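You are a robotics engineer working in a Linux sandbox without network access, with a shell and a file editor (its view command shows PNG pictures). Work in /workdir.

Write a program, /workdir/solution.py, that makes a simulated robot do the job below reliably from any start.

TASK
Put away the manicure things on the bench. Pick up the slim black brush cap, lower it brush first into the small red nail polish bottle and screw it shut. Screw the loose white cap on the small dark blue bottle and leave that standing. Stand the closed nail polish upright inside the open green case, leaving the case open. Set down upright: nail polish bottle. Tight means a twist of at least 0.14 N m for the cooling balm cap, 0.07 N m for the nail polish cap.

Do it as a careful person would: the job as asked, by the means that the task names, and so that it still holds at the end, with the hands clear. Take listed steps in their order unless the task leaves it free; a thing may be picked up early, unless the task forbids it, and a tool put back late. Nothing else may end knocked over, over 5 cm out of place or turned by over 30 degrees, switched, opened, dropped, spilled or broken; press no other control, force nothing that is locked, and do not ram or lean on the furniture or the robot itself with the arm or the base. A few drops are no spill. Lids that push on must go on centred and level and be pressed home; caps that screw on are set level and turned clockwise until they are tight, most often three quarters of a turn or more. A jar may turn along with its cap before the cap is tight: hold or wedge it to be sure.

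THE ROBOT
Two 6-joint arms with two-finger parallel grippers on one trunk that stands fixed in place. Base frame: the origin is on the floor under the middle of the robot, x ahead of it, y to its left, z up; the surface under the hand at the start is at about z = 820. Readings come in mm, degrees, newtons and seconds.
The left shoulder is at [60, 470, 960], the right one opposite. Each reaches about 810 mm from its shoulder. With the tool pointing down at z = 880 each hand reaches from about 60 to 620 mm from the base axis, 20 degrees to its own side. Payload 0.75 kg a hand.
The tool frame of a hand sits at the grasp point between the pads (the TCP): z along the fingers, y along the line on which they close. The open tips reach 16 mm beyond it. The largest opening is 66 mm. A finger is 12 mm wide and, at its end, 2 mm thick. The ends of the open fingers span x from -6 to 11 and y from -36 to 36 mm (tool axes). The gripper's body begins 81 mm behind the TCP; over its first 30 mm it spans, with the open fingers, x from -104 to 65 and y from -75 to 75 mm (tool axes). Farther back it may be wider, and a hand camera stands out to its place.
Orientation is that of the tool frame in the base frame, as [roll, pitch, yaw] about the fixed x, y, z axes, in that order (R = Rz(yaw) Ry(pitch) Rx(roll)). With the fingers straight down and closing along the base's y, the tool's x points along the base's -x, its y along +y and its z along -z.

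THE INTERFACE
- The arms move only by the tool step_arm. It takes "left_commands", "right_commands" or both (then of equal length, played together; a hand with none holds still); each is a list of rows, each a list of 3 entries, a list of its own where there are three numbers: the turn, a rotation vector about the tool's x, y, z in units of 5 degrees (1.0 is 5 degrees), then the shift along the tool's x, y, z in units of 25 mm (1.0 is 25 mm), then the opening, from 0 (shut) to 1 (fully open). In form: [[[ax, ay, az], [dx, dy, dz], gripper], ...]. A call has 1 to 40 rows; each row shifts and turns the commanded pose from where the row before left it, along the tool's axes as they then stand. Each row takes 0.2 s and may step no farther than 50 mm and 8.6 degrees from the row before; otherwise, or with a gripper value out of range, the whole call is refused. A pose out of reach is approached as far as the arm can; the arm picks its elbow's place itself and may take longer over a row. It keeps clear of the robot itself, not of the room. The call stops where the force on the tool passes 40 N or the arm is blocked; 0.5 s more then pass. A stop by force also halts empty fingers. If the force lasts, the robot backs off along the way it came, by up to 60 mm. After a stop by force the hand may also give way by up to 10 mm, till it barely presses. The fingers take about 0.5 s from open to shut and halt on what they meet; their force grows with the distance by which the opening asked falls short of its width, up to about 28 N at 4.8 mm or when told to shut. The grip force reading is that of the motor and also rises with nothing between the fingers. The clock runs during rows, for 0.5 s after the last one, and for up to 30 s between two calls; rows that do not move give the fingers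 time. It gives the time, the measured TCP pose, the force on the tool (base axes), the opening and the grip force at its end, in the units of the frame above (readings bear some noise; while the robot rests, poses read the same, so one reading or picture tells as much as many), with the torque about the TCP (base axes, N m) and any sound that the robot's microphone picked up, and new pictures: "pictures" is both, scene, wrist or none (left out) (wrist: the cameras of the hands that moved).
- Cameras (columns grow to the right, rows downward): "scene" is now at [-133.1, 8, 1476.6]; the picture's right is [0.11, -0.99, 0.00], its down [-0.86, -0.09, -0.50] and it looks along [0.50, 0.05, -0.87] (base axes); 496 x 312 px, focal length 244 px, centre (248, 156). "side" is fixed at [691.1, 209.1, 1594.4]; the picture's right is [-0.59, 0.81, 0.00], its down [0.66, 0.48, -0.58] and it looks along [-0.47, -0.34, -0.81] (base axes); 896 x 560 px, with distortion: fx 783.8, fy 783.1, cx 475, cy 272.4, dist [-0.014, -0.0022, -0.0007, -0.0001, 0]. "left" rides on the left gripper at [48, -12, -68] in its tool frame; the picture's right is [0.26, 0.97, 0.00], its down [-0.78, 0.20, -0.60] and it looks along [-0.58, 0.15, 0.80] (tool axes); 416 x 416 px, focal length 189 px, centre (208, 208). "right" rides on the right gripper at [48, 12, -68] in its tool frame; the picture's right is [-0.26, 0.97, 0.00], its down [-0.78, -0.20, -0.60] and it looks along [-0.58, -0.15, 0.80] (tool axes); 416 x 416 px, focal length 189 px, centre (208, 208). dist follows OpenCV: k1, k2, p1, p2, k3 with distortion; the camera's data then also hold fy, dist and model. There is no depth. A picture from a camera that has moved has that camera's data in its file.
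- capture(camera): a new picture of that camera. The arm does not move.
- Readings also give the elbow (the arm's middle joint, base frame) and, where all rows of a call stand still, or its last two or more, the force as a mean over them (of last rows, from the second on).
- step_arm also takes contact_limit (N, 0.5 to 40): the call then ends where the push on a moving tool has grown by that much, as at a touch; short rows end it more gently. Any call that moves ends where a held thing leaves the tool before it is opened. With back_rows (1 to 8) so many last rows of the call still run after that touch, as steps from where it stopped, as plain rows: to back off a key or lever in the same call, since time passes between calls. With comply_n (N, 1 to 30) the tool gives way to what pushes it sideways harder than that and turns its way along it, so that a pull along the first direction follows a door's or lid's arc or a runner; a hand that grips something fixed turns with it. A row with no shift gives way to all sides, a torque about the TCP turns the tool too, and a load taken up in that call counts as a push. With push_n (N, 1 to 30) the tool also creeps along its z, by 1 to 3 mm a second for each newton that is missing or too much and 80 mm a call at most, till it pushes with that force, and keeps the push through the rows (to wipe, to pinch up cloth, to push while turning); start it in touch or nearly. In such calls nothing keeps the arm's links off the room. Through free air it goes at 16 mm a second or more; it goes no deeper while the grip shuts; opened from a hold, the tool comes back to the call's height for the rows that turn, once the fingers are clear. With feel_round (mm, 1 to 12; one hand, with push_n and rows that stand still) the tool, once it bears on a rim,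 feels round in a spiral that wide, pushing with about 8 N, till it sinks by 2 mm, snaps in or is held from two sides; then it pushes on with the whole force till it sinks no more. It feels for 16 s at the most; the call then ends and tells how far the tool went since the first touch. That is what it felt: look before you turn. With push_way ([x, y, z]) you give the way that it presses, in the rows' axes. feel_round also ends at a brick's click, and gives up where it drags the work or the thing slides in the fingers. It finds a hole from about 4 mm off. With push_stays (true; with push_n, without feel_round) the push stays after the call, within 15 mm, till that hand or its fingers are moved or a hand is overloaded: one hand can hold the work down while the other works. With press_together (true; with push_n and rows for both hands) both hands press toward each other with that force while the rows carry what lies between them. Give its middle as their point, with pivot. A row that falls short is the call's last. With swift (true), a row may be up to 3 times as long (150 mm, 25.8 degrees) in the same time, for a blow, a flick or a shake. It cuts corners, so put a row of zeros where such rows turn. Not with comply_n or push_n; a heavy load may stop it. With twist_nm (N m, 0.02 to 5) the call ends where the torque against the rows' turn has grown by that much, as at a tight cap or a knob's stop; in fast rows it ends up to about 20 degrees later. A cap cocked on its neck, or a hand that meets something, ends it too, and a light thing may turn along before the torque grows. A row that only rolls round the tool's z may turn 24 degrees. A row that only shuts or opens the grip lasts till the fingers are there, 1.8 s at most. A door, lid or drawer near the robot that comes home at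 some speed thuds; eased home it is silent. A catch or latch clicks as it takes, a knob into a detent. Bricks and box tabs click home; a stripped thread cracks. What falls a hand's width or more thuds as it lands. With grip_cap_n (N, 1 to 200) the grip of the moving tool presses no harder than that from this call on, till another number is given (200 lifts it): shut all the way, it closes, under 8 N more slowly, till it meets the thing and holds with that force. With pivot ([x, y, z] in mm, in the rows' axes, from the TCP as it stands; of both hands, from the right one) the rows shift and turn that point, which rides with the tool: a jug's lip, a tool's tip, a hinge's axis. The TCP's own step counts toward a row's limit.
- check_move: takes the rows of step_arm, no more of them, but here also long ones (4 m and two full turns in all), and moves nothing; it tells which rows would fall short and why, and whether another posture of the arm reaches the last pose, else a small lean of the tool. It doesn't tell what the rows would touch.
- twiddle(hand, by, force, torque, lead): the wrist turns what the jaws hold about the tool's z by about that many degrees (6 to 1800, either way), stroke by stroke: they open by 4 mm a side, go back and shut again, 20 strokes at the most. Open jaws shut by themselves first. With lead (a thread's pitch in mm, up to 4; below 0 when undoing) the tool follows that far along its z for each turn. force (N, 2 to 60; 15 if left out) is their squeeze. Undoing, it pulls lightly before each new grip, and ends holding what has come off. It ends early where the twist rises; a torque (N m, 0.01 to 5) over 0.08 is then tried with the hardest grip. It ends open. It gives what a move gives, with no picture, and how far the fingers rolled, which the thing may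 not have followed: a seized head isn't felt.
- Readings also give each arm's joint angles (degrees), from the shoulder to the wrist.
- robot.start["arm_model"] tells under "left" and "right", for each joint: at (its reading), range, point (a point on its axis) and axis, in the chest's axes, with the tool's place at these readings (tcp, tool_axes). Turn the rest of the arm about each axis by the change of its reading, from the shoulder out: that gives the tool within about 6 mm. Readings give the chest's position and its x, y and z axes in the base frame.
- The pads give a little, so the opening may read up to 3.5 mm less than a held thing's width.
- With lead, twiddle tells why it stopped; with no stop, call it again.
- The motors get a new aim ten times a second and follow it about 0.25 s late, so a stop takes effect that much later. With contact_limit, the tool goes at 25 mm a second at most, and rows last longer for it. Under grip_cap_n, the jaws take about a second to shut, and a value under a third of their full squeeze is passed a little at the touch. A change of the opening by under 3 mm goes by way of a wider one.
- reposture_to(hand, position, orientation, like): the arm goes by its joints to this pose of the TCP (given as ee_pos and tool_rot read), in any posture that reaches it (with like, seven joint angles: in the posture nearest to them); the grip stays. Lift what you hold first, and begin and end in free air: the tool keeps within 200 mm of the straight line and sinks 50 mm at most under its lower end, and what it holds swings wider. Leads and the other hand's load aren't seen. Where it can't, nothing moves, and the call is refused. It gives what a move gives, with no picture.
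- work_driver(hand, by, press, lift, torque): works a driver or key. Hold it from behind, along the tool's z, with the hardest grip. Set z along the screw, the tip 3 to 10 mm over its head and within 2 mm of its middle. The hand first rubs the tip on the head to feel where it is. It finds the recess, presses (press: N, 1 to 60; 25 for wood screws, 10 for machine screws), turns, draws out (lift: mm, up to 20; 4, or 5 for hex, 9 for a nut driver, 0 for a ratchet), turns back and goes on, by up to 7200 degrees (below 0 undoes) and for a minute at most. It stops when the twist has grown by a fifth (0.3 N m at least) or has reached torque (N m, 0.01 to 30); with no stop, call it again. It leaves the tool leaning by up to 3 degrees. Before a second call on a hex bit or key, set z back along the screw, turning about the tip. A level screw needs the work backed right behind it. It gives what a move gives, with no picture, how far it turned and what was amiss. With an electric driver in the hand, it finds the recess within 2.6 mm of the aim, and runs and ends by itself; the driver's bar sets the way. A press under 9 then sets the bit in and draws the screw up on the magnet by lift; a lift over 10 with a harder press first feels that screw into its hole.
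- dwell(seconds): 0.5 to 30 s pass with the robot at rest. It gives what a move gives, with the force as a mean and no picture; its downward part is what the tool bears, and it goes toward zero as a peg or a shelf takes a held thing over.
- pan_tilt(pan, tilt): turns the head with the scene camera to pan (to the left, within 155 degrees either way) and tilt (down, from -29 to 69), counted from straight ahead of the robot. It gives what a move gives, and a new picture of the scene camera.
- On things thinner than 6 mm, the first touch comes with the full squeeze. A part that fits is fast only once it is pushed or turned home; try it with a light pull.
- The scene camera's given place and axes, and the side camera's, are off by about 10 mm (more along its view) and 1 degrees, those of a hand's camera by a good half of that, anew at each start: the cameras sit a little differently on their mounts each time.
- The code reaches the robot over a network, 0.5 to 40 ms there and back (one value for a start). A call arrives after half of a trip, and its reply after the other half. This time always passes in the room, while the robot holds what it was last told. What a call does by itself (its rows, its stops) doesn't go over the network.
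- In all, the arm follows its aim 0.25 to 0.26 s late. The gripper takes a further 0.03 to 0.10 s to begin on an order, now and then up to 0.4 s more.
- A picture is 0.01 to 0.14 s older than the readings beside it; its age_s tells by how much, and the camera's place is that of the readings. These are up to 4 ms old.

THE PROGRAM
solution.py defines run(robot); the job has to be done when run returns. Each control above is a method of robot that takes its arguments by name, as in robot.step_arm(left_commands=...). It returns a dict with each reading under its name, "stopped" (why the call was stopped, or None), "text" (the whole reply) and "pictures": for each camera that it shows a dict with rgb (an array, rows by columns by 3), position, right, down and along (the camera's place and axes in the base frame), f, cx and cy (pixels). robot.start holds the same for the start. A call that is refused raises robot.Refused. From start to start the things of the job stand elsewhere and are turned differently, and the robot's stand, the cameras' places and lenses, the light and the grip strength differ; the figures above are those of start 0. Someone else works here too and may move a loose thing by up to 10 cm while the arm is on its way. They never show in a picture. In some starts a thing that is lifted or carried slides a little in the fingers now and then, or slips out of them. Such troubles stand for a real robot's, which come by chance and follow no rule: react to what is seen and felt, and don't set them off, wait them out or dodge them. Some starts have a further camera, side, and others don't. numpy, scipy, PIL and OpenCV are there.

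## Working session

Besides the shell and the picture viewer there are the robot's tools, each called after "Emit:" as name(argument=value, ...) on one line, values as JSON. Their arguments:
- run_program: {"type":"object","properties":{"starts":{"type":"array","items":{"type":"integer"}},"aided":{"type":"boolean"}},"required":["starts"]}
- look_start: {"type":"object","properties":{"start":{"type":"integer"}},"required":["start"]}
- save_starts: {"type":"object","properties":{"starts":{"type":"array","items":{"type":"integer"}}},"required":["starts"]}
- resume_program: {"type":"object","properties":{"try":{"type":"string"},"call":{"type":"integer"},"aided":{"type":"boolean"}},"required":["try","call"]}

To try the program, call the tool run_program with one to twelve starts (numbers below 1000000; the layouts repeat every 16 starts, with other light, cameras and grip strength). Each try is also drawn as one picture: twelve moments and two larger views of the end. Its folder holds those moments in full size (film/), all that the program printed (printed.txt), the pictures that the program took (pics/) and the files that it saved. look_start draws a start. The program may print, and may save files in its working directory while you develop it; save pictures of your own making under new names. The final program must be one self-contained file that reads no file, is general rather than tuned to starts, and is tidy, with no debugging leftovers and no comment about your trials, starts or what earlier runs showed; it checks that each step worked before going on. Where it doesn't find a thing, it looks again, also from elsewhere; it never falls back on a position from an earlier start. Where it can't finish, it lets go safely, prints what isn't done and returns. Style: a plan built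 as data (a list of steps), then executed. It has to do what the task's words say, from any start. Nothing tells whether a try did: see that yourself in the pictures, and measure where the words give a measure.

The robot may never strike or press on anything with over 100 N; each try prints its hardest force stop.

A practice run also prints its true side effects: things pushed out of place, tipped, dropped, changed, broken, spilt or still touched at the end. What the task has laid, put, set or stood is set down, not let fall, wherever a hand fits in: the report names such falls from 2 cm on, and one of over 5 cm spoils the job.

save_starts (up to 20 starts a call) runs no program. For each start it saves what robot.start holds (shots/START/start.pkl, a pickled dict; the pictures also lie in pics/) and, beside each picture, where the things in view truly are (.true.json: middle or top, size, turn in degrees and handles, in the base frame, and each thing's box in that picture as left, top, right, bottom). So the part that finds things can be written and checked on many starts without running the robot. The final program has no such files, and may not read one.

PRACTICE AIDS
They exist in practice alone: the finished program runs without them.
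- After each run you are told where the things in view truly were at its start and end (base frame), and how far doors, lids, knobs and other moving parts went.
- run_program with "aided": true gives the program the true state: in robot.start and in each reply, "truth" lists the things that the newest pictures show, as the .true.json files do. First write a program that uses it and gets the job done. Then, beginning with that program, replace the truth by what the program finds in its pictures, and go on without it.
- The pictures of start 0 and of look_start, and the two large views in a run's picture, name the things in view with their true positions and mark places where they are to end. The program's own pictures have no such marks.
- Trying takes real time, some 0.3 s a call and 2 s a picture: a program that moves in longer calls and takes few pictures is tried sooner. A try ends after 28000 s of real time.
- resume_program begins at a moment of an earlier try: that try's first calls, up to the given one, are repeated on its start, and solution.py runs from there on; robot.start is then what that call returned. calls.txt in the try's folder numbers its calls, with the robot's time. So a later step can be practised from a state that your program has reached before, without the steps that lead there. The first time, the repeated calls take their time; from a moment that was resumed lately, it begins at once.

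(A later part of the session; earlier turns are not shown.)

```bash
cd /workdir; cat src/e_search.py src/f_space.py src/g_world.py
```

```text
# ------------------------------------------------------- searching the bench

ON_BENCH = [10, 10, 0, 0, 0, 15]  # how far a resting thing's fit may shift and turn
SEEN, SURE = 0.45, 0.7  # the scores from which a fit counts as the thing, and beyond doubt


def best_views(views, point, count=4):
    """The nearest views that show a point."""
    showing = [view for view in views if view.sees(point) and view.shows(view.project([point]))[0]]
    return sorted(showing, key=lambda view: norm(view.camera.p - point))[:count]


def likely_places(views, tone, size, z):
    """Places on the level z where the views agree on a blob of this tone and size, best first."""
    corner, cells, step = np.array([200.0, -500.0]), (334, 160), 3.0
    votes, seen = np.zeros((2,) + cells, np.float32)
    for view in views:
        blob, hidden, near = view.from_above([view.blobs(tone), view.hidden], corner, cells, z, step)
        votes += blob * near
        seen += near * (1 - hidden)
    votes /= np.maximum(seen, 1)
    fine, middle, wide = (cv2.GaussianBlur(votes, (0, 0), size / step * scale) for scale in (0.5, 1.3, 3.5))
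    blobs = fine - middle
    rows, columns = np.nonzero((blobs == cv2.dilate(blobs, np.ones((7, 7)))) & (blobs > 0.02) & (wide < 0.3))
    order = np.argsort(-(blobs * seen / (seen + 2))[rows, columns])
    return [np.r_[corner + step * np.array([columns[i], rows[i]]), z] for i in order]


def overlap_fits(shape, views, rests):
    """Shift each resting pose to where its outline encloses most of its colour and least else; the best come first."""
    steps = np.linspace(-0.7, 0.7, 7) * shape.radius
    starts = [rest.shifted([x, y, 0]) for rest in rests for x in steps for y in steps]
    parts = [points[::7] for points, tone in shape.parts if tone is shape.parts[0][1]]
    gains = np.zeros(len(starts))
    for view in views:
        worth = ((2 * view.blobs(shape.parts[0][1]) - 1) * ~view.hidden)[::4, ::4]
        weight = norm(view.camera.p - rests[0](shape.middle)) ** 2
        for i, start in enumerate(starts):
            inside = np.zeros(worth.shape, np.uint8)
            for points in parts:
                cv2.fillConvexPoly(inside, cv2.convexHull(np.int32(view.project(start(points)) * 4)), 1, shift=4)
            gains[i] += weight * np.sum(worth * inside)
    gains = gains.reshape(len(rests), -1)
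    return [starts[i * gains.shape[1] + gains[i].argmax()] for i in np.argsort(-gains.max(1))]


def find(shape, views, bench, fallen, near, within):
    """Search some views for a shape that stands on the bench, or lies on it; gives its pose and score."""
    core, tone = shape.parts[0]
    middle = UP * (core[:, 2].min() + core[:, 2].max()) / 2
    if fallen:
        rests = [Pose(UP * shape.radius, yaw(angle) @ turn([0, 90, 0])) for angle in range(0, 360, 20)]
    else:
        rests = [Pose(R=yaw(angle)) for angle in range(0, shape.period, 15)]
    level = rests[0](middle)[2] * (1 + tone.either_way)
    places = likely_places(views, tone, shape.radius, bench + level)
    places = [place for place in places if near is None or norm((place - near)[:2]) < within]
    best = None, 0.0
    for place in places[:5]:
        nearest = best_views(views, place)
        starts = [rest.shifted(np.r_[(place - rest(middle))[:2], bench]) for rest in rests]
        if len(starts) > 6 and nearest:
            starts = overlap_fits(shape, nearest, starts)[:4]
        fits = [fit_shape(shape, nearest[:3], start, ON_BENCH, (7, 4)) for start in starts]
        fit = fit_shape(shape, nearest, better(*fits)[0], ON_BENCH, (3, 2))
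        best = better(best, fit)
        if best[1] > SURE:
            break
    return best


def clutter_cells(views, bench, things, step=6.0):
    """The spots of the bench that are taken by anything but the job's things."""
    corner, cells = np.array([280.0, -500.0]), (168, 72)
    bare, seen = np.zeros((2,) + cells)
    for view in views:
        known = view.hidden | view.cover([thing.pose(thing.shape.points) for thing in things])
        known = cv2.dilate(np.uint8(known), np.ones((5, 5)))
        plain = cv2.morphologyEx(np.uint8((view.grey > 0.72) & (view.tint < 0.12) & (view.rough < 0.08)),
                                 cv2.MORPH_OPEN, np.ones((7, 7)))
        plain, known, near = view.from_above([plain, known], corner, cells, bench + 3, step)
        bare += plain * near * (known == 0)
        seen += near * (known == 0)
    taken = np.uint8((seen >= 2) & (bare < np.minimum(1.5, 0.3 * seen)))
    count, labels = cv2.connectedComponents(taken)
    own = cKDTree(np.vstack([thing.pose(thing.shape.points)[:, :2] for thing in things]))
    patches = [corner + step * np.argwhere(labels == label)[:, ::-1] for label in range(1, count)]
    patches = [patch for patch in patches if len(patch) >= 6 and own.query(patch)[0].max() > 48]
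    spots = np.vstack(patches + [corner])
    return spots[own.query(spots)[0] > 16]


# ------------------------------------------------------------- keeping clear

LOW_CLUTTER, TALL_CLUTTER = 92.0, 185.0  # other things surely reach the first height and may reach the second


def box(x, y, z, step=12.0):
    """Points on the faces of a box."""
    axes = [np.linspace(low, high, int((high - low) / step) + 2) for low, high in (x, y, z)]
    grid = np.array(list(itertools.product(*axes)))
    return grid[np.any((grid == grid.min(0)) | (grid == grid.max(0)), 1)]


PALM = np.vstack([box((-106, -25), (-30, 30), (-124, -85)), box((-25, 25), (-75, 75), (-111, -81)),
                  box((33, 65), (-30, 30), (-111, -52)), box((-40, 40), (-40, 40), (-220, -111), 20)])
FINGER = np.vstack([subdivide([[tip, y * 2, 15.6], [x * 18, 4.5 + y * 17, -30], [x * 22, 6.5 + y * 35, -81]], 6)
                    for x, tip in ((-1, -1.8), (0, 3.1), (1, 8.1)) for y in (0, 1)])


class Body:
    """A hand and its load as points in the tool frame, with the gaps they keep to things and to the bench."""

    def __init__(self, width, load=np.zeros((0, 3))):
        fingers = np.vstack([finger(FINGER, side, width) for side in (-1, 1)])
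        self.points = np.vstack([PALM, fingers, load])
        self.gaps = np.r_[np.full(len(PALM), 11.0), 4.5 - fingers[:, 2] / 16, np.full(len(load), 4.0)]
        self.floors = np.r_[np.full(len(PALM), 10.0), np.full(len(fingers), 1.0), np.full(len(load), -9.0)]


class Space:
    """What a hand has to keep clear of: the bench, the clutter on it and some clouds of points."""

    def __init__(self, bench, clutter, clouds):
        self.bench, self.clutter, self.solids = bench, cKDTree(clutter), cKDTree(np.vstack(clouds))

    def risk(self, body, pose, comfort=14.0):
        """0 where a body has room, 1 where it barely has, BLOCKED or more where it may touch."""
        points = pose(body.points)
        heights = points[:, 2] - self.bench
        beside = self.clutter.query(points[:, :2], distance_upper_bound=40)[0] - body.gaps
        apart = self.solids.query(points, distance_upper_bound=40)[0] - body.gaps
        room = min(apart.min(), np.min(beside[heights < LOW_CLUTTER], initial=40))
        depth = max(-room, np.max(body.floors - heights))
        if depth > 0:
            return BLOCKED + depth
        lowest = np.min(heights[beside < 3], initial=TALL_CLUTTER)
        return max(0, 1 - room / comfort) ** 2 + 3 * np.sqrt((TALL_CLUTTER - lowest) / (TALL_CLUTTER - LOW_CLUTTER))

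    def room(self, places):
        """How far places on the bench lie from everything else."""
        low = self.solids.data[self.solids.data[:, 2] < self.bench + 110, :2]
        return cKDTree(np.vstack([low, self.clutter.data])).query(np.asarray(places)[..., :2])[0]


def cheapest(options, further, limit=BLOCKED):
    """Of (cost, option) pairs, the one that is cheapest once further(option) is added; or (limit, None)."""
    best = limit, None
    for cost, option in sorted(options, key=lambda pair: pair[0]):
        if cost >= best[0] - 0.03:
            break
        best = min(best, (cost + further(option), option), key=lambda pair: pair[0])
    return best


# ------------------------------------------------------ what is on the bench

OPEN, CAPPED, SCREWED, TIGHT = range(4)
MOVED_WITHIN, FALLEN_WITHIN = 130.0, 300.0  # how far a thing is looked for that was moved, or has fallen
SLIDE = 14.0  # how far a carried thing may slide down unnoticed
PAD = 7.0  # how far beyond the TCP the fingers bear on a thing
PLAY, LEAST_PLAY = 18.0, 10.0  # how much wider than a thing the fingers open

# The hands' places for a look over the whole bench: x, y of the left, y of the right.
SURVEY = [(310, (70, -320)), (310, (200, -200)), (310, (330, -70)), (410, (330, -90)), (410, (90, -300))]


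class Grip(collections.namedtuple("Grip", "height width square play", defaults=[False, PLAY])):
    """Where the fingers take a thing: the height on its axis, the width there, and whether it has flats."""

    @property
    def opening(self):
        return self.width + self.play


class Thing:
    """One of the job's things. It rests at a pose, or an arm holds it, or it is lost from sight.

    Shared are the heights of a low and a high grip, at which two hands can hold it at once.
    It is awkward once no hand could get at it.
    """

    def __init__(self, name, shape, grip=None, shared=()):
        self.name, self.shape, self.grip = name, shape, grip
        self.shared = [grip._replace(height=height) for height in shared]
        self.home = self.rest = self.arm = self.in_hand = self.held_at = None
        self.lost, self.awkward = True, False

    @property
    def pose(self):
        return self.arm.pose @ self.in_hand if self.arm else self.rest

    @property
    def middle(self):
        return self.pose(self.shape.middle)

    @property
    def upright(self):
        return self.pose.R[2, 2] > 0.95

    @property
    def grips(self):
        return [self.grip]

    @property
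    def held_crosswise(self):
        return bool(self.arm) and self.in_hand.R[2, 2] > -0.5

    @property
    def squared(self):
        """Its pose as the pads line it up: midway between them and parallel to them."""
        held, flat = self.in_hand, np.array([1, 0, 1])
        height = held.inverse()(UP * PAD)[2]
        R = swing(held.R[:, 2], held.R[:, 2] * flat) @ held.R
        return self.arm.pose @ Pose(held(UP * height) * flat - R[:, 2] * height, R)

    def hand_to(self, arm, pose=None, grip=None):
        """Note that an arm holds it from now on, or that none does."""
        self.rest, self.held_at = pose or self.pose, grip or self.held_at
        self.arm, self.in_hand = arm, arm and arm.pose.inverse() @ self.rest


class Bottle(Thing):
    """A bottle, which takes in its cap once that is on. Seats are the heights of the cap's foot, loose and screwed."""

    def __init__(self, name, shape, grip, shared, cap, seats, torque):
        super().__init__(name, shape, grip, shared)
        self.bare, self.cap, self.seats, self.torque = shape, cap, seats, torque
        self.reach_stage(OPEN)

    def reach_stage(self, stage):
        self.stage, self.seat = stage, self.seats[stage >= SCREWED]
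        self.shape = self.bare.topped(self.cap.shape, self.seat) if stage > OPEN else self.bare
        self.cap_grip = self.cap.grip._replace(height=self.cap.grip.height + self.seat)

    @property
    def grips(self):
        return [self.grip] + [self.cap_grip] * (self.stage >= SCREWED)

    @property
    def held_by_cap(self):
        return bool(self.arm) and self.held_at.width == self.cap.grip.width

    def leave_cap(self):
        """Note that the hand holds only the cap, and that the bottle has to be looked for."""
        self.cap.hand_to(self.arm, self.pose @ Pose(UP * self.seat), self.cap.grip)
        self.hand_to(None)
        self.reach_stage(OPEN)
        self.lost = True


class World:
    """What is known about the bench and the things on it."""

    def __init__(self, rig):
        self.rig = rig
        brush = Thing("brush cap", BRUSH, Grip(45, 14.6), (33, 56))
        cap = Thing("white cap", BALM_CAP, Grip(11, 22.9), (6, 14))
        self.polish = Bottle("nail polish", POLISH, Grip(16, 26.2, square=True), (12, 27), brush, (10.0, 8.0), 0.07)
        self.balm = Bottle("blue bottle", BALM, Grip(21, 31.2), (16, 31), cap, (56.3, 53.0), 0.14)
        self.case = Thing("green case", CASE)
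        self.z, self.clutter, self.surveys = BENCH_ABOUT, None, 0

    @property
    def things(self):
        bottles = [self.polish, self.balm]
        return bottles + [bottle.cap for bottle in bottles if bottle.stage == OPEN] + [self.case]

    @property
    def placed(self):
        return [thing for thing in self.things if thing.pose]

    def load(self, arm):
        return next((thing for thing in self.things if thing.arm is arm), None)

    def body(self, arm):
        thing = self.load(arm)
        if not thing:
            return Body(max(arm.width, arm.grip))
        points = thing.pose(thing.shape.points[::5])
        return Body(arm.width, arm.pose.inverse()(np.vstack([points, points - UP * SLIDE])))

    def space(self, arm=None, without=(), more=()):
        """The obstacles, less some things; for an arm, with the other hand and less its own load."""
        clouds = [thing.pose(thing.shape.points) for thing in self.placed
                  if thing not in without and not (arm and thing.arm is arm)]
        if arm:
            other = self.rig.other(arm)
            clouds.append(other.pose(Body(other.width).points))
        return Space(self.z, self.clutter, clouds + list(more))

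    def look(self, arm):
        other = self.rig.other(arm)
        return self.rig.look(arm).behind([other.pose(finger(FINGER_BODY, side, other.width)) for side in (-1, 1)])

    def survey(self, arms):
        """Look over the bench with some hands, each time from other places."""
        views, tilted = [], turn([0, -20, 0]) @ DOWN
        shift = yaw(137 * self.surveys)[:, 0] * 30 * bool(self.surveys)
        self.surveys += 1
        for x, y in SURVEY:
            self.rig.move({arm: Pose(shift + [x, y[arm.side < 0], self.z + 210], tilted) for arm in arms}, 170, 2)
            views += [self.rig.look(arm) for arm in arms]
        return views

    def calibrate(self):
        """Fit the arms' errors to pictures from many postures, and find everything in the same pictures."""
        views, close = self.survey(self.rig.arms), []
        for roll, width in ((-100, FULL_OPEN), (0, 45), (100, FULL_OPEN)):
            for arm in self.rig.arms:
                arm.grip = width
            self.rig.move({arm: arm.facing([350, 200 * arm.side, self.z + 160], roll=-arm.side * roll)
                           for arm in self.rig.arms}, 170, 2)
            close += [self.rig.look(arm) for arm in self.rig.arms]
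        calibration = Calibration(self.rig.arms)
        for arm in self.rig.arms:
            calibration.find_mount(arm, [view for view in close if view.arm is arm])
        calibration.add(views + close, (28, 4))
        self.z = calibration.z
        views += close
        for _ in range(3):
            if all([self.search(thing, views, SEEN) for thing in self.things if thing.lost]):
                self.clutter = clutter_cells(views, self.z, self.things)
                return
            views += self.survey(self.rig.arms)
        raise Trouble("not all the things are to be seen")

    def views_of(self, thing, views):
        """The views, with whatever stands before the thing counted as hidden."""
        def nearer(view):
            return [other.pose(points) for other in self.placed for points, _ in other.shape.parts
                    if other is not thing and not other.lost
                    and norm(other.pose(points.mean(0)) - view.camera.p) < norm(thing.middle - view.camera.p)]
        return [view.behind(nearer(view)) for view in views]

    def confirm(self, thing, views):
        """Fit a resting thing anew; it is lost if the views show it neither there nor nearby."""
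        was, middle = thing.pose, thing.middle
        angles = (0, 180) if not thing.upright else (0, -30, 30) if thing.shape.period == 90 else (0,)
        starts = [Pose(middle, yaw(angle) @ was.R) @ Pose(-thing.shape.middle) for angle in angles]
        pose, score = best_fit(thing.shape, self.views_of(thing, views), starts, ON_BENCH)
        thing.rest, thing.lost = (was, True) if score < SEEN else (pose, False)
        if score < SURE:
            self.search(thing, views, max(SURE, score + 0.15), MOVED_WITHIN)
        if thing.lost or norm(thing.middle - middle) > 12 or thing.pose.R[:, 2] @ was.R[:, 2] < 0.8:
            raise Trouble(f"the {thing.name} is not as it was")
        return norm(thing.middle - middle)

    def confirm_held(self, thing, views):
        """Fit anew how a thing sits in the fingers: as it was gripped, or slid, unless the views show otherwise."""
        thing.hand_to(thing.arm, thing.squared)
        tool, views = thing.arm.pose, self.views_of(thing, views)
        way = tool.R[:, 2] if thing.held_crosswise else -thing.pose.R[:, 2]
        room = np.clip(thing.shape.height - thing.in_hand.inverse()(UP * PAD)[2], 1, 36)
        starts = [thing.pose.shifted(way * slide) for slide in np.arange(0, room, 7)]
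        pose, score = best_fit(thing.shape, views, starts, [3, 0.7, 5, 1, 5, 3], tool.R, tie=0.1)
        if score < 0.75 * SEEN or not thing.arm.holds(thing.held_at):
            raise Trouble(f"the {thing.name} can't be made out in the fingers")
        moved = pose(thing.shape.middle) - thing.middle
        slide = moved @ way * (abs(moved @ way) > 2.8)
        if abs((moved - slide * way) @ tool.R[:, 2]) < 2.8:
            plain = thing.pose.shifted(way * slide)
            pose = fit_shape(thing.shape, views, plain, [3, 0.7, 0, 1, 5, 3], (7, 4, 2), tool.R)[0]
            if norm(pose.p - plain.p) < 2.2 and angle_between(pose.R[:, 2], plain.R[:, 2]) < 6:
                aside = fit_shape(thing.shape, views, plain, [3, 0.5, 2, 0, 0, 0], (7, 4, 2), tool.R)[0].p - plain.p
                pose = plain.shifted(tool.R[:, 0] * np.clip(aside @ tool.R[:, 0], -2, 2))
        thing.hand_to(thing.arm, pose)

    def confirm_pair(self, bottle, views):
        """Fit a bottle and the cap held over it. A second view is first shifted to agree on the bottle's place."""
        cap = bottle.cap
        self.confirm_held(cap, views)
        self.confirm(bottle, views[:1])
        if len(views) > 1:
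            pose, score = fit_shape(bottle.shape, self.views_of(bottle, views[1:]), bottle.pose, [2, 2, 2, 0, 0, 0])
            if score > SURE:
                views[1].camera = views[1].camera.shifted(bottle.pose.p - pose.p)
                cap.hand_to(cap.arm, fit_shape(cap.shape, self.views_of(cap, views), cap.pose,
                                               [3, 0.5, 3, 0, 0, 0], (5, 3, 2), cap.arm.pose.R)[0])

    def locate(self, shape, views, near, within):
        """The pose and score of a shape that stands or lies near a pose, or anywhere."""
        standing = find(shape, views, self.z, False, near and near.p, within)
        if standing[1] >= SURE or shape is CASE:
            return standing
        return better(standing, find(shape, views, self.z, True, near and near.p, within))

    def recognise(self, bottle, views):
        """Tell anew whether a resting bottle has its cap on, by which of its two shapes fits the views better."""
        bare, capped = (self.locate(shape, views, bottle.pose, FALLEN_WITHIN)[1]
                        for shape in (bottle.bare, bottle.bare.topped(bottle.cap.shape, bottle.seat)))
        if bottle.stage > OPEN and bare > max(SURE, capped + 0.12):
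            bottle.reach_stage(OPEN)
            bottle.cap.lost = True
        elif bottle.stage == OPEN and capped > max(SURE, bare + 0.05):
            bottle.reach_stage(CAPPED)

    def find_all(self, views):
        """Find anew whatever no hand holds."""
        for bottle in (self.polish, self.balm):
            if not bottle.arm and not bottle.cap.arm:
                self.recognise(bottle, views)
        for thing in self.things:
            if not thing.arm:
                self.search(thing, views, *((SEEN, FALLEN_WITHIN) if thing.lost else (SURE, MOVED_WITHIN)))

    def search(self, thing, views, least, within=FALLEN_WITHIN):
        """Look for a thing in some views; tells whether it was found."""
        pose, score = self.locate(thing.shape, views, thing.pose, within)
        if score >= least:
            thing.rest, thing.lost = pose, False
            if thing.home is None or thing.upright and not thing.held_at:
                thing.home = pose.p
        return score >= least
```

```bash
cd /workdir; cat src/h_hands.py
```

```text
# ------------------------------------------------------------ the hands' skills

STANDOFF = 60.0  # how far back along the fingers a hand looks before it goes in
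LIFT = 28.0
BORNE = 14.0  # the upward force that is more than the joints' friction
LEANS = (0, 12, -12, 24, -24, 36, -36, 48, -48)
CROSSWISE = (-90, 96, -102, 105, -114, 114)
SLANTING = (78, -78, 66, -66, 54, -54)

# An arm, where it takes a thing, and the tool's pose in the thing's frame.
Grasp = collections.namedtuple("Grasp", "arm grip tool")


def grasp_pose(grip, around, lean, depth=PAD):
    """The tool's pose on a thing: turned around its axis, leaning from it, the axis so deep in the fingers."""
    R = yaw(around) @ turn([0, lean, 0]) @ DOWN
    return Pose(UP * grip.height - depth * R[:, 2], R)


def standing(place, cost=0.0):
    """Goals for a thing that is to stand at a place, turned any way."""
    return [(cost, Pose(place, yaw(angle))) for angle in range(0, 360, 15)]


def straightened(pose, place):
    return Pose(place, swing(pose.R[:, 2], UP) @ pose.R)


class Stop:
    """Costs of a hand's stop at a thing: it comes and goes along its fingers, or lifts the thing."""

    def __init__(self, arm, grip, space, lift=LIFT, unwound=False):
        self.arm, self.space, self.lift, self.unwound = arm, space, lift, unwound
        self.body = Body(grip.opening)

    def poses(self, pose):
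        return [pose.shifted(UP * self.lift), pose.backed(STANDOFF), pose]

    def strain(self, pose):
        if pose.R[2, 2] > -0.5 or self.arm.chain.stretch(pose) < 10:
            return BLOCKED
        roll = self.arm.chain.sense * self.arm.joints_for(pose)[5]
        wish = (roll + ROLL_END) / 150 if self.unwound else 0.1 * abs(roll) / ROLL_END
        return max(map(self.arm.strain, self.poses(pose))) + wish

    def risk(self, pose):
        return max(self.space.risk(self.body, at) for at in self.poses(pose) + [pose.backed(STANDOFF / 2)])

    def best(self, goals, tool):
        """The cost of the best of some (cost, pose) goals for a thing so held, and the tool's pose there."""
        return cheapest([(cost + self.strain(goal @ tool), goal @ tool) for cost, goal in goals], self.risk)


class Hands:
    """Moves that carry things about, each of them checked."""

    def __init__(self, rig, world):
        self.rig, self.world = rig, world

    def travel(self, arm, goal, speed=130.0):
        """Go to a pose by a way that is clear; a load is carried no higher than need be."""
        world, load = self.world, self.world.load(arm)
        space, body = world.space(arm), world.body(arm)
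        if space.risk(body, arm.pose) >= BLOCKED:
            self.rig.move({arm: arm.pose.shifted(UP * LIFT) if load else arm.pose.backed(STANDOFF)}, 50)

        def raised(pose, level):
            pose = pose.shifted(UP * max(0, world.z + level - pose(body.points)[:, 2].min()))
            while arm.chain.stretch(pose) < 14 and pose.p[0] > 200:
                pose = pose.shifted(-5 * yaw(arm.heading(pose.p))[:, 0])
            return pose

        def way(level):
            aims, last = [], arm.pose
            for stop in (raised(last, level), raised(goal, level), goal):
                if norm(stop.p - last.p) + norm(turn_of(stop.R.T @ last.R)) > 3:
                    aims += arm.path_to(arm.joints_for(stop), speed, aims[-1] if aims else None)
                    aims, last = aims + aims[-1:], stop
            return aims or [arm.aim]

        def risk(aims):
            risks = [space.risk(body, arm.tool_at(q), comfort=24) for q in aims]
            return max(risks) + 0.1 * sum(risks)

        liked = 120 if not load and norm((goal.p - arm.pose.p)[:2]) > 50 else 0
        ways = [(abs(level - liked) / 200, way(level)) for level in (0, 30, 55, 85, 120, 160, 200)]
        self.rig.play({arm: cheapest(ways, risk, np.inf)[1]}, 1)

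    def park(self, arm):
        """Take a hand out of the other's way; a load stays upright."""
        place = np.array([290, 380 * arm.side, self.world.z + 200])
        if norm(arm.pose.p - place) > 25:
            kept = Pose(place, yaw(arm.heading(place) - arm.heading(arm.pose.p)) @ arm.pose.R)
            self.travel(arm, kept if self.world.load(arm) else arm.facing(place, 10), 160)

    def plan_pick(self, thing, goals, lift=LIFT, grips=None, leans=LEANS, lean_cost=0.6, unwound=False):
        """The best grasp from which a thing can reach one of its goals, if there is one."""
        grips = [grip._replace(play=play) for grip in grips or thing.grips for play in (PLAY, LEAST_PLAY)]
        space, options = self.world.space(without=[thing]), []
        itself = Space(-np.inf, [[0, 0]], [thing.pose(thing.shape.points)])
        free = [arm for arm in self.rig.arms if not self.world.load(arm)]
        depths = (PAD,) if thing.upright else (PAD, PAD + 5)
        for arm, grip, lean, depth in itertools.product(free, grips, leans, depths):
            here = Stop(arm, grip, space, unwound=unwound and not goals)
            arounds = range(0, 360, 90 if grip.square and thing.upright else 15)
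            tools = [grasp_pose(grip, around, lean, depth) for around in arounds]
            strains = [here.strain(thing.pose @ tool) for tool in tools]
            if min(strains) >= BLOCKED or itself.risk(here.body, thing.pose @ tools[0]) >= BLOCKED:
                continue
            cost = lean_cost * abs(abs(lean) - abs(leans[0])) / 48 + (depth - PAD) / 5 + (PLAY - grip.play) / 4
            cost += Stop(arm, grip, space, lift, unwound).best(goals, tools[0])[0] if goals else 0
            options += [(cost + strain, (here, Grasp(arm, grip, tool))) for strain, tool in zip(strains, tools)]
        option = cheapest(options, lambda option: option[0].risk(thing.pose @ option[1].tool))[1]
        return option and option[1]

    def close_on(self, thing, grasp):
        """From the standoff, go in to a thing and grip it."""
        arm, goal = grasp.arm, thing.pose @ grasp.tool
        self.rig.settle(arm, goal.backed(STANDOFF), 3, 8, tries=3)
        self.rig.settle(arm, goal.backed(9), 1.5, 3, speed=70, tries=4)
        self.rig.settle(arm, goal)
        self.rig.set_grip(arm, 0)
        if not -4.5 < arm.width - grasp.grip.width < 3.5:
            self.rig.set_grip(arm, grasp.grip.opening)
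            self.rig.move({arm: goal.backed(STANDOFF)}, 60)
            thing.lost = not thing.arm
            raise Trouble(f"the fingers missed the {thing.name}")

    def take(self, thing, grasp):
        """Grip a resting thing."""
        if not grasp:
            thing.awkward = True
            raise Trouble(f"no hand can get at the {thing.name}")
        arm = grasp.arm
        self.park(self.rig.other(arm))
        arm.grip = grasp.grip.opening
        self.travel(arm, (thing.pose @ grasp.tool).backed(STANDOFF))
        for _ in range(3):
            if self.world.confirm(thing, [self.world.look(arm)]) < 2.5:
                break
            self.rig.move({arm: (thing.pose @ grasp.tool).backed(STANDOFF)}, 50)
        self.close_on(thing, grasp)
        aside = arm.pose.inverse()(thing.pose(UP * grasp.grip.height))[1]
        thing.hand_to(arm, thing.pose.shifted(-aside * arm.pose.R[:, 1]), grasp.grip)

    def lift(self, thing, height=LIFT):
        arm = thing.arm
        self.rig.settle(arm, arm.pose.shifted(UP * height), 9, 5, tries=3)
        if not arm.holds(thing.held_at):
            raise Trouble(f"the {thing.name} did not stay in the fingers")

    def carry(self, thing, goals, lift=LIFT, unwound=False):
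        """Bring a held thing over the best of its goals; gives that place."""
        arm = thing.arm
        self.park(self.rig.other(arm))
        stop = Stop(arm, thing.held_at, self.world.space(without=[thing]), lift, unwound)
        pose = stop.best(goals, thing.in_hand.inverse())[1]
        if not pose:
            thing.awkward = True
            raise Trouble(f"the hand can't bring the {thing.name} to its place")
        self.travel(arm, pose.shifted(UP * lift), 100)
        return pose(thing.in_hand.p)

    def hold_at(self, thing, place, within, height, askew=3.0, tries=9):
        """Hold a thing with its foot at a place, and upright if it leans by more than askew."""
        arm = thing.arm
        pose = straightened(thing.pose, place) @ thing.in_hand.inverse()
        if angle_between(thing.pose.R[:, 2], UP) < askew or not arm.reaches(pose):
            pose = arm.pose.shifted(place - thing.pose.p)
        self.rig.settle(arm, pose, within, height, thing.in_hand.p, 40, tries)

    def sink(self, thing, place):
        """Bring a thing down to just over a place. In small steps no joint turns back, so it keeps to its line."""
        for _ in range(12):
            off = place - thing.pose.p
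            if off[2] > -4.5 and norm(off[:2]) < 0.6:
                return
            rise = 9 if off[2] > -2.5 else np.clip(off[2] + 2.5, min(-3, off[2] / 2), -1)
            self.rig.shift(thing.arm, np.r_[off[:2], rise], thing.in_hand.p, speed=20)

    def lower(self, thing, place):
        """Lower a thing in small steps until something bears it; tells whether its foot is then at the place."""
        arm, stalls = thing.arm, 0
        with self.rig.touching(arm):
            self.hold_at(thing, place + UP * min(12, thing.pose.p[2] - place[2]), 1.5, 3, askew=5, tries=5)
            for _ in range(16):
                before = thing.pose.p
                self.rig.shift(arm, np.r_[(place - before)[:2], -3.5 * (1 + stalls)], speed=20)
                stalls = (stalls + 1) * (before[2] - thing.pose.p[2] < 1.5 or arm.force[2] > BORNE)
                if stalls > (thing.pose.p[2] > place[2] + 2):
                    break
        return abs(thing.pose.p[2] - place[2]) < 5

    def release(self, thing, z):
        """Let go of a thing that stands on the level z, draw back and see that it stays."""
        arm = thing.arm
        thing.hand_to(None, straightened(thing.pose, np.r_[thing.middle[:2], z]))
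        self.rig.set_grip(arm, thing.held_at.opening)
        self.rig.move({arm: arm.pose.backed(STANDOFF)}, 60)
        self.world.confirm(thing, [self.world.look(arm)])

    def bring(self, thing, goals, lift=LIFT, into=None):
        """Pick a thing up, unless it is held, and stand it at one of its goals, which may lie in another thing."""
        if not thing.arm:
            self.take(thing, self.plan_pick(thing, goals, lift))
            self.lift(thing)
        place = self.carry(thing, goals, lift)
        views = [self.world.look(thing.arm)]
        self.world.confirm_held(thing, views)
        if into:
            place = into.pose.inverse()(place)
            self.world.confirm(into, views)
            place = into.pose(place)
        self.lower(thing, place)
        self.release(thing, place[2])

    def plan_meeting(self, thing, grip, tools, turning):
        """Where a hand holds a thing out to the other, and the best of some tool poses on it for that one."""
        arm, other = thing.arm, self.rig.other(thing.arm)
        own, theirs = Body(thing.held_at.opening), Body(grip.opening)
        space, options = self.world.space(without=[thing]), []
        palm = cKDTree(thing.in_hand.inverse()(PALM))
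        tools = [tool for tool in tools if palm.query(tool(theirs.points))[0].min() > 10]
        for tilt, roll, tool in itertools.product((45,) if turning else (45, 57), range(0, 360, 15), tools):
            R = turn([-tilt * arm.side, 0, 0]) @ DOWN @ yaw(roll)
            askew = angle_between(R @ thing.in_hand.R @ tool.R[:, 2], [0, arm.side, -1])
            if askew > (10 if turning else 30):
                continue
            for x, y, height in itertools.product((320, 360), (0, -50, 50), (75, 110, 145, 180)):
                pose = Pose([x, y, self.world.z + height] - R @ thing.in_hand(UP * grip.height), R)
                wound = turning * (arm.chain.sense * arm.joints_for(pose)[5] + 180)
                cost = (height + wound + askew) / 150 + arm.strain(pose) + other.strain(pose @ thing.in_hand @ tool)
                options.append((cost, (pose, tool)))

        def risk(option):
            pose, taking = option[0], option[0] @ thing.in_hand @ option[1]
            poses = [pose @ Pose(R=yaw(roll)) for roll in range(0, 360, 45)] if turning else [pose]
            return max([space.risk(own, at, 24) for at in poses]
                       + [space.risk(theirs, taking.backed(back), 24) for back in (0, STANDOFF)])

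        option = cheapest(options, risk)[1]
        if not option:
            raise Trouble("there is no room for the hands to meet")
        return option

    def meet(self, thing, grip, tools, turning=False):
        """Hold a thing out to the other hand, which grips it too."""
        arm, other = thing.arm, self.rig.other(thing.arm)
        meeting, tool = self.plan_meeting(thing, grip, tools, turning)
        self.park(other)
        self.travel(arm, meeting, 100)
        other.grip = grip.opening
        self.travel(other, (thing.pose @ tool).backed(STANDOFF))
        self.world.confirm_held(thing, [self.world.look(arm), self.world.look(other)])
        self.close_on(thing, Grasp(other, grip, tool))
        thing.hand_to(other, grip=grip)

    def draw_back(self, arm):
        """Open a hand and draw it back along its fingers."""
        self.rig.set_grip(arm, arm.width + PLAY)
        self.rig.move({arm: arm.pose.backed(STANDOFF)}, 70)

    def hand_over(self, thing):
        """Pass a thing that is held crosswise to the other hand, which takes it from its top."""
        arm, grip = thing.arm, max(thing.grips + thing.shared, key=lambda grip: grip.height)
        around = bearing(thing.in_hand.R[1])
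        self.meet(thing, grip, [grasp_pose(grip, around + half, 0) for half in (0, 180)])
        self.draw_back(arm)

    def let_go(self, arm):
        """Lower what a hand holds to the bench, wherever it is, and open the fingers."""
        thing = self.world.load(arm)
        drop = thing.pose(thing.shape.points)[:, 2].min() - self.world.z
        with contextlib.suppress(Trouble):
            self.rig.settle(arm, arm.pose.shifted(-UP * drop), 5, 2, speed=25, tries=4)
        thing.hand_to(None)
        self.draw_back(arm)

    def watch(self, arm, point, subjects=()):
        """Bring a free hand to where its camera sees a point from the side, clear of a hand that turns over it."""
        world, body, options = self.world, Body(FULL_OPEN), []
        turning = sweep(CIRCLE, (75, 110), (112, 140), (112, 240)) + [*point[:2], world.z]
        space, between = world.space(arm, more=[turning]), world.space(without=subjects).solids
        for lean, swerve, away, height in itertools.product((45, 28), (0, 22, -22, 44, -44), (140, 175, 210),
                                                            (70, 105, 140)):
            place = point[:2] - away * yaw(arm.heading(point) + swerve)[:2, 0]
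            pose = Pose([*place, world.z + height], arm.facing(point, lean, swerve=swerve).R)
            options.append((away / 100 + height / 100 + arm.strain(pose), pose))

        def further(pose):
            line = subdivide([pose(arm.eye().p), point], 8)
            return space.risk(body, pose, comfort=24) + 3 * (between.query(line)[0].min() < 22)

        pose = cheapest(options, further)[1]
        if pose:
            arm.grip = FULL_OPEN
            self.travel(arm, pose, 160)
        return bool(pose)
```

```bash
cd /workdir; cat src/i_job.py src/j_plan.py
```

```text
# ------------------------------------------------------------------- the job

WORK_AREA = np.array(list(itertools.product(range(315, 480, 10), range(-330, 331, 10))), float)
NEAR_HOME = 30.0  # how far from its first place the blue bottle may be left
CASE_FLOOR = np.array([0.0, -3.0, 3.0])
IDLE_TORQUE = 0.06  # what the wrist reads while it turns freely
# Where a cap feels for the neck, in tool axes.
NUDGES = [np.zeros(3)] * 2 + [1.1 * yaw(angle)[:, 0] for angle in (0, 180, 60, 240, 120, 300)]


class Job:
    """The steps of the job. Each does nothing if its aim is already reached."""

    def __init__(self, robot):
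        self.rig = Rig(robot)
        self.world = World(self.rig)
        self.hands = Hands(self.rig, self.world)
        self.in_doubt = False

    def calibrate(self):
        if self.world.clutter is None:
            self.world.calibrate()

    def spots(self, thing, wish, count=3):
        """The best free spots of the bench for a thing, as (cost, place); wish gives each place's own cost."""
        room = self.world.space(without=[thing]).room(WORK_AREA) - thing.shape.radius
        places = np.c_[WORK_AREA, np.full(len(room), self.world.z)]
        costs = wish(places) + (np.maximum(0, 55 - room) / 25) ** 2 + BLOCKED * (room < 18)
        spots = []
        for i in np.argsort(costs):
            if len(spots) < count and all(norm(places[i] - place) > 25 for _, place in spots):
                spots.append((costs[i], places[i]))
        return spots

    def goals(self, thing, wish):
        return [goal for cost, place in self.spots(thing, wish) for goal in standing(place, cost)]

    @staticmethod
    def upright_reach(arm, places, height):
        """The cost of reaching down to some places from this height over them."""
        spare = arm.chain.upper + arm.chain.fore - np.linalg.norm(
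            places + UP * (height + arm.chain.hand) - arm.chain.shoulder, axis=-1)
        return (np.maximum(0, 30 - spare) / 20) ** 2 + BLOCKED * (spare < 12)

    @staticmethod
    def leaning_reach(arm, places):
        """The cost of reaching some places with a hand that may lean."""
        return (np.maximum(0, np.linalg.norm(places - arm.chain.shoulder, axis=-1) - 560) / 90) ** 2

    def turning_cost(self, arm, bottle, place):
        """The cost of a hand's turning a bottle's cap all round at a place."""
        space, body = self.world.space(without=[bottle, bottle.cap]), Body(bottle.cap.grip.opening)
        over = place + UP * (bottle.cap_grip.height + PAD)
        return (self.upright_reach(arm, place, bottle.cap_grip.height + PAD + STANDOFF)
                + max(space.risk(body, arm.facing(over, roll=roll)) for roll in range(0, 360, 30)))

    def make_room(self, bottle):
        """Have a bottle stand where a hand can get its cap and turn it all round."""
        world, cap = self.world, bottle.cap
        if bottle.stage == TIGHT or bottle.held_by_cap:
            return
        extra = {arm: 0.0 for arm in self.rig.arms}
        if bottle.stage == OPEN:
            extra = {arm: BLOCKED * (cap.arm is not arm) if cap.arm else
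                     min(3.0, self.upright_reach(arm, cap.pose.p, cap.grip.height + PAD + STANDOFF))
                     + norm(cap.pose.p - arm.chain.shoulder) / 100 for arm in extra}
        extra = {arm: cost - min(extra.values()) for arm, cost in extra.items()}
        here = bottle.pose.p
        staying = min(cost + self.turning_cost(arm, bottle, here) for arm, cost in extra.items())
        if bottle.arm:
            staying = np.inf
        if staying < 1.2:
            return
        spots = []
        for arm, cost in extra.items():
            def wish(places):
                far = np.linalg.norm(places - bottle.home, axis=1)
                return (far / 200 + 0.7 * (bottle is world.balm and far > NEAR_HOME)
                        + self.upright_reach(arm, places, bottle.cap_grip.height + PAD + STANDOFF))
            spots += [(cost + own, self.turning_cost(arm, bottle, place), place)
                      for own, place in self.spots(bottle, wish, 8) if cost + own < BLOCKED]
        spots = sorted(spots, key=lambda spot: spot[0] + spot[1])[:3]
        if not spots:
            raise Trouble(f"there is no room for the {bottle.name}")
        if staying > spots[0][1] + 0.6:
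            least = spots[0][0] + spots[0][1]
            self.hands.bring(bottle, [goal for a, b, place in spots for goal in standing(place, a + b - least)])

    def put_cap_on(self, bottle):
        """Pick up a bottle's cap and lower it onto the neck, watched by both hands' cameras."""
        world, hands, cap = self.world, self.hands, bottle.cap
        if bottle.stage > OPEN:
            return
        mouth = bottle.bare.height
        lift = mouth - bottle.seat + SLIDE + 8
        seats = standing(bottle.pose(UP * bottle.seat))
        if not cap.arm:
            hands.take(cap, hands.plan_pick(cap, seats, lift, lean_cost=6, unwound=True))
            hands.lift(cap)
        hands.carry(cap, seats, lift, unwound=True)
        arm, other = cap.arm, self.rig.other(cap.arm)
        world.confirm(bottle, [world.look(arm)])
        eyes = [arm] + [other] * hands.watch(other, bottle.pose(UP * mouth), [bottle, cap])
        if not any(self.enter(bottle, eyes, nudge) for nudge in NUDGES):
            hands.lift(cap)
            raise Trouble(f"the {cap.name} does not find the neck")
        for height in np.arange(mouth - 13, bottle.seat + 7, -9):
            hands.hold_at(cap, bottle.pose(UP * height), 0.8, 3, askew=90, tries=4)
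        seated = hands.lower(cap, bottle.pose(UP * bottle.seat))
        views = world.views_of(bottle, [world.look(eye) for eye in eyes])
        pose, score = fit_shape(bottle.bare, views, bottle.pose, ON_BENCH)
        seated = seated and score > SEEN and norm((pose.p - cap.pose.p)[:2]) < 3.5
        bottle.reach_stage(CAPPED)
        bottle.hand_to(arm, bottle.pose if seated else cap.pose @ Pose(-UP * bottle.seat), bottle.cap_grip)
        cap.hand_to(None)
        if not seated:
            self.try_thread(bottle, eyes)

    def enter(self, bottle, eyes, nudge):
        """Line a cap up over its bottle and lower it a little; tells whether it passed the neck's rim."""
        world, cap, arm = self.world, bottle.cap, bottle.cap.arm
        mouth = world.z + bottle.bare.height
        for _ in range(4):
            views = [world.look(eye) for eye in eyes]
            if cap.pose.p[2] < mouth - 3:
                return True
            world.confirm_pair(bottle, views)
            over = np.r_[(bottle.pose.p + arm.pose.R @ nudge)[:2], mouth]
            if norm((over - cap.pose.p)[:2]) < 0.9 and cap.pose.p[2] < mouth + 5:
                break
            self.hands.hold_at(cap, over + UP * 12, 3, 11, tries=3)
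            self.hands.sink(cap, over)
        for depth in (4.5, 6.0):
            self.rig.shift(arm, over - UP * depth - cap.pose.p, speed=20)
            self.rig.pause(arm)
            if cap.pose.p[2] < mouth - 3:
                return True
        self.rig.shift(arm, UP * 14)
        return False

    def take_cap(self, bottle):
        """Grip the cap of a standing bottle straight from above, with the wrist unwound."""
        self.hands.take(bottle, self.hands.plan_pick(bottle, [], grips=[bottle.cap_grip], leans=[0], unwound=True))

    @staticmethod
    def well_gripped(bottle, arm):
        return arm.grip == 0 and abs(arm.width - bottle.cap_grip.width) < 2.5

    def coaxial(self, bottle, arm):
        """Whether a hand holds a bottle's cap so that a roll of the wrist turns it cleanly."""
        held = arm.pose.inverse() @ bottle.pose
        pad = held(UP * bottle.cap_grip.height) - UP * PAD
        return (self.well_gripped(bottle, arm) and norm(pad[:2]) < 3 and abs(pad[2]) < 5
                and angle_between(held.R[:, 2], -UP) < 5)

    def screw(self, bottle):
        """Press the cap on and turn it clockwise as far as the wrist goes."""
        world, rig, hands = self.world, self.rig, self.hands
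        if bottle.stage > CAPPED:
            return
        if bottle.arm and not (self.coaxial(bottle, bottle.arm) and bottle.arm.roll < -60):
            hands.release(bottle, world.z)
        if not bottle.arm:
            self.take_cap(bottle)
        arm, other = bottle.arm, rig.other(bottle.arm)
        eyes = [arm] + [other] * hands.watch(other, bottle.pose(UP * bottle.bare.height), [bottle])
        rig.twist(arm, ROLL_END - arm.roll, push_n=8, push_way=list(-arm.chain.forward(arm.aim).R[2]))
        bottle.hand_to(arm, straightened(bottle.pose, np.r_[bottle.pose.p[:2], world.z]))
        self.try_thread(bottle, eyes)

    def try_thread(self, bottle, eyes):
        """Lift a cap a little; its thread has taken if the bottle is seen to come along."""
        below = straightened(bottle.pose, np.r_[bottle.pose.p[:2], self.world.z])
        self.hands.lift(bottle, 20)
        views = [self.world.look(eye) for eye in eyes]
        turns = [Pose(R=yaw(angle)) for angle in range(0, bottle.shape.period, 30)]
        stayed = best_fit(bottle.bare, views, [below @ t for t in turns], ON_BENCH)
        came = best_fit(bottle.bare, views, [bottle.pose @ t for t in turns], [3, 3, 3, 2, 2, 15])
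        if came[1] < max(stayed[1], 0.75 * SEEN):
            bottle.leave_cap()
            self.hands.lift(bottle.cap, bottle.bare.height - bottle.seat + 10)
            raise Trouble(f"the thread of the {bottle.cap.name} did not take")
        bottle.hand_to(bottle.arm, came[0])
        bottle.reach_stage(SCREWED)

    def tighten(self, bottle):
        """Hold the bottle in one hand and turn the cap with the other until the torque says it is tight."""
        hands = self.hands
        if bottle.stage == TIGHT:
            return
        if not bottle.arm:
            self.take_cap(bottle)
            hands.lift(bottle)
        arm, holder = bottle.arm, self.rig.other(bottle.arm)
        arounds = range(0, 360, 90 if bottle.grip.square else 15)
        hands.meet(bottle, bottle.grip, [grasp_pose(bottle.grip, around, 90) for around in arounds], turning=True)
        try:
            for _ in range(4):
                if not (self.coaxial(bottle, arm) and arm.roll < 70):
                    self.regrip(bottle)
                if self.turn_tight(bottle, arm):
                    bottle.reach_stage(TIGHT)
                    break
            else:
                raise Trouble(f"the {bottle.cap.name} did not get tight")
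            if not self.well_gripped(bottle, arm):
                self.regrip(bottle)
        finally:
            if self.well_gripped(bottle, arm):
                bottle.hand_to(arm, grip=bottle.cap_grip)
            hands.draw_back(self.rig.other(bottle.arm))

    def turn_tight(self, bottle, arm):
        """Turn a cap in small steps until the torque stays at twice what is asked, or the fingers slip above that asked.

        The joint sticks and slips, so the torque is a mean over some steps. A cap that slips
        wanders out of the fingers, so the turning ends when they close in.
        """
        width, torques, firm, slipping = arm.width, [], 0, 0
        while arm.roll < ROLL_END - 2 and arm.width > width - 1.2 and len(torques) < 60 and firm < 3 and slipping < 18:
            self.rig.twist(arm, 2, rest=0)
            torques.append(arm.torque - IDLE_TORQUE)
            load = sum(torques[-6:]) / 6 / bottle.torque
            firm, slipping = firm + (load > 2.1), slipping + (load > 1.2)
        return firm > 0 or slipping == 18

    def regrip(self, bottle):
        """While one hand holds a bottle crosswise, the other takes its cap anew with the wrist unwound."""
        rig, holder, arm = self.rig, bottle.arm, self.rig.other(bottle.arm)
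        rig.set_grip(arm, bottle.cap_grip.opening)
        rig.move({arm: arm.pose.backed(25)}, 50)
        tools = [grasp_pose(bottle.cap_grip, around, 0) for around in range(0, 360, 10)]
        tool = min(tools, key=lambda tool: arm.strain(bottle.pose @ tool) * 30
                   + arm.chain.sense * arm.joints_for(bottle.pose @ tool)[5])
        rig.move({arm: (bottle.pose @ tool).backed(25)})
        self.world.confirm_held(bottle, [self.world.look(arm), self.world.look(holder)])
        rig.settle(arm, bottle.pose @ tool)
        rig.set_grip(arm, 0)
        if not self.well_gripped(bottle, arm):
            raise Trouble(f"the fingers missed the {bottle.cap.name}")

    def set_aside(self, bottle):
        """Stand a closed bottle on the bench, where the hand that reaches the case can get it."""
        case = self.world.case
        if not bottle.arm:
            return
        arm = min(self.rig.arms, key=lambda arm: norm(case.pose.p - arm.chain.shoulder))
        self.hands.bring(bottle, self.goals(bottle, lambda places: (
            self.leaning_reach(arm, places) + self.upright_reach(bottle.arm, places, 120)
            + np.linalg.norm(places - case.pose.p, axis=1) / 300)))

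    def put_back(self, bottle):
        """Stand a bottle where it stood at first."""
        home, arm = bottle.home, bottle.arm
        if bottle.held_by_cap:
            self.hands.bring(bottle, self.goals(bottle, lambda places: (
                self.upright_reach(arm, places, 130) + np.linalg.norm(places - home, axis=1) / 25)))
        if bottle.arm or norm((bottle.pose.p - home)[:2]) > NEAR_HOME:
            shifts = [(0, 0, 0)] + [yaw(angle)[:, 0] * 15 for angle in (120, 180, 240)]
            self.hands.bring(bottle, [goal for shift in shifts for goal in standing(home + shift, norm(shift) / 40)])

    def stowed(self, bottle):
        place = self.world.case.pose.inverse()(bottle.pose.p)
        return not bottle.arm and bottle.upright and abs(place[0]) < 36 and abs(place[1]) < 20

    def stow(self, bottle):
        """Stand a bottle in the open case."""
        case = self.world.case
        if not self.stowed(bottle):
            self.hands.bring(bottle, standing(case.pose(CASE_FLOOR)), lift=36 + SLIDE + 8, into=case)
        if not self.stowed(bottle):
            raise Trouble(f"the {bottle.name} does not stand in the case")

    def look_over(self, bottle):
        """See that a bottle still stands as it was left."""
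        self.clear_hands()
        self.world.confirm(bottle, best_views(self.world.survey(self.rig.arms), bottle.middle))

    def take_stock(self):
        """See what the hands still hold, and find what is lost. In doubt, empty them and look in any case."""
        world = self.world
        for arm in self.rig.arms:
            thing = world.load(arm)
            if thing and not arm.holds(thing.held_at):
                thing.hand_to(None)
                thing.lost = True
        if self.in_doubt:
            self.empty_hands(but=[world.polish.cap])
        for arms in ([arm for arm in self.rig.arms if not world.load(arm)], self.rig.arms):
            if arms and (self.in_doubt or any(thing.lost for thing in world.things)):
                self.in_doubt = False
                for arm in sorted(self.rig.arms, key=lambda arm: arm.pose.p[2]):
                    self.hands.park(arm)
                world.find_all(world.survey(arms))
        for thing in world.things:
            if thing.lost:
                raise Trouble(f"the {thing.name} is nowhere to be seen")

    def set_down(self, thing):
        """Stand a held thing on a free spot near its first place."""
        self.hands.bring(thing, self.goals(thing, lambda places: (
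            self.upright_reach(thing.arm, places, 130) + np.linalg.norm(places - thing.home, axis=1) / 200)))

    def empty_hands(self, but=()):
        """Set down what the hands hold. The brush cap won't stand, so it is best kept."""
        for thing in self.world.things:
            if thing.arm and thing not in but:
                with contextlib.suppress(Trouble):
                    self.set_down(thing)
                if thing.arm:
                    self.hands.let_go(thing.arm)

    def move_aside(self, thing):
        """Move a thing, standing or lying, to a roomy spot between the arms; tells whether a hand could get it."""
        hands = self.hands
        goals = self.goals(thing, lambda places: sum(self.leaning_reach(arm, places) for arm in self.rig.arms)
                           + BLOCKED * (np.linalg.norm((places - thing.middle)[:, :2], axis=1) < 30))
        if not thing.arm:
            grasp = (hands.plan_pick(thing, goals) if thing.upright else
                     hands.plan_pick(thing, [], grips=thing.shared + thing.grips, leans=CROSSWISE + SLANTING))
            if not grasp:
                return False
            hands.take(thing, grasp)
            hands.lift(thing)
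        if thing.pose.R[2, 2] > 0.5:
            hands.bring(thing, goals)
        else:
            lying = Pose(UP * thing.shape.radius, thing.pose.R) @ Pose(-thing.shape.middle)
            hands.carry(thing, [(cost, goal @ lying) for cost, goal in goals])
            hands.let_go(thing.arm)
        return True

    def free_up(self):
        """Move aside what no hand could get at, or else the nearest thing that crowds it."""
        things, brush = self.world.things, self.world.polish.cap
        for thing in things:
            if thing.awkward:
                self.empty_hands(but=[thing, brush])
                thing.awkward = False
                gaps = {other: norm(other.middle - thing.middle) for other in things
                        if other.grip and not (other is brush and brush.upright)}
                any(self.move_aside(other) for other in sorted(gaps, key=gaps.get) if gaps[other] < 120)

    def right_fallen(self):
        """Pick up what lies on its side, and turn it upright by passing it to the other hand."""
        hands = self.hands
        for thing in self.world.things:
            if not thing.arm and not thing.upright:
                self.empty_hands()
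                hands.take(thing, hands.plan_pick(thing, [], grips=thing.shared[:1], leans=CROSSWISE))
                hands.lift(thing)
            if thing.held_crosswise:
                hands.hand_over(thing)
                if isinstance(thing, Bottle):
                    self.set_down(thing)

    def clear_hands(self):
        """Set down whatever is still held, and take both hands away."""
        self.empty_hands()
        for arm in self.rig.arms:
            self.hands.park(arm)


# ------------------------------------------------------------------ the plan

TRIES_A_STEP, TRIES_IN_ALL = 6, 20

# Each step: what it does, the method that does it, and the bottles that it is about.
PLAN = [
    ("look over the bench", Job.calibrate),
    ("find the things", Job.take_stock),
    ("free up what no hand could get at", Job.free_up),
    ("right what has fallen", Job.right_fallen),
    ("make room for the nail polish", Job.make_room, "polish"),
    ("lower the brush cap into the nail polish", Job.put_cap_on, "polish"),
    ("screw the brush cap on", Job.screw, "polish"),
    ("tighten the brush cap", Job.tighten, "polish"),
    ("set the nail polish down", Job.set_aside, "polish"),
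    ("make room for the blue bottle", Job.make_room, "balm"),
    ("put the white cap on the blue bottle", Job.put_cap_on, "balm"),
    ("screw the white cap on", Job.screw, "balm"),
    ("tighten the white cap", Job.tighten, "balm"),
    ("leave the blue bottle standing in its place", Job.put_back, "balm"),
    ("stand the nail polish in the case", Job.stow, "polish"),
    ("see that the blue bottle still stands", Job.look_over, "balm"),
    ("take the hands away", Job.clear_hands),
]


def carry_out(job, plan):
    """Go through a plan, from its top again after any trouble; gives the steps that are left undone."""
    failures, done = collections.Counter(), 0
    while sum(failures.values()) < TRIES_IN_ALL and max(failures.values(), default=0) < TRIES_A_STEP:
        for index, (words, step, *bottles) in enumerate(plan):
            try:
                step(job, *[getattr(job.world, name) for name in bottles])
            except Trouble as trouble:
                print(f"Could not {words}: {trouble}.")
                failures[index] += 1
                job.in_doubt = failures[index] % 2 == 0
                done = index if bottles else done
                break
        else:
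            return []
    return plan[done:-1]


def run(robot):
    job = Job(robot)
    undone = carry_out(job, PLAN)
    if undone and job.world.clutter is not None:
        with contextlib.suppress(Trouble):
            job.clear_hands()
    print("Not done: " + "; ".join(step[0] for step in undone) + "." if undone else "The job is done.")
```

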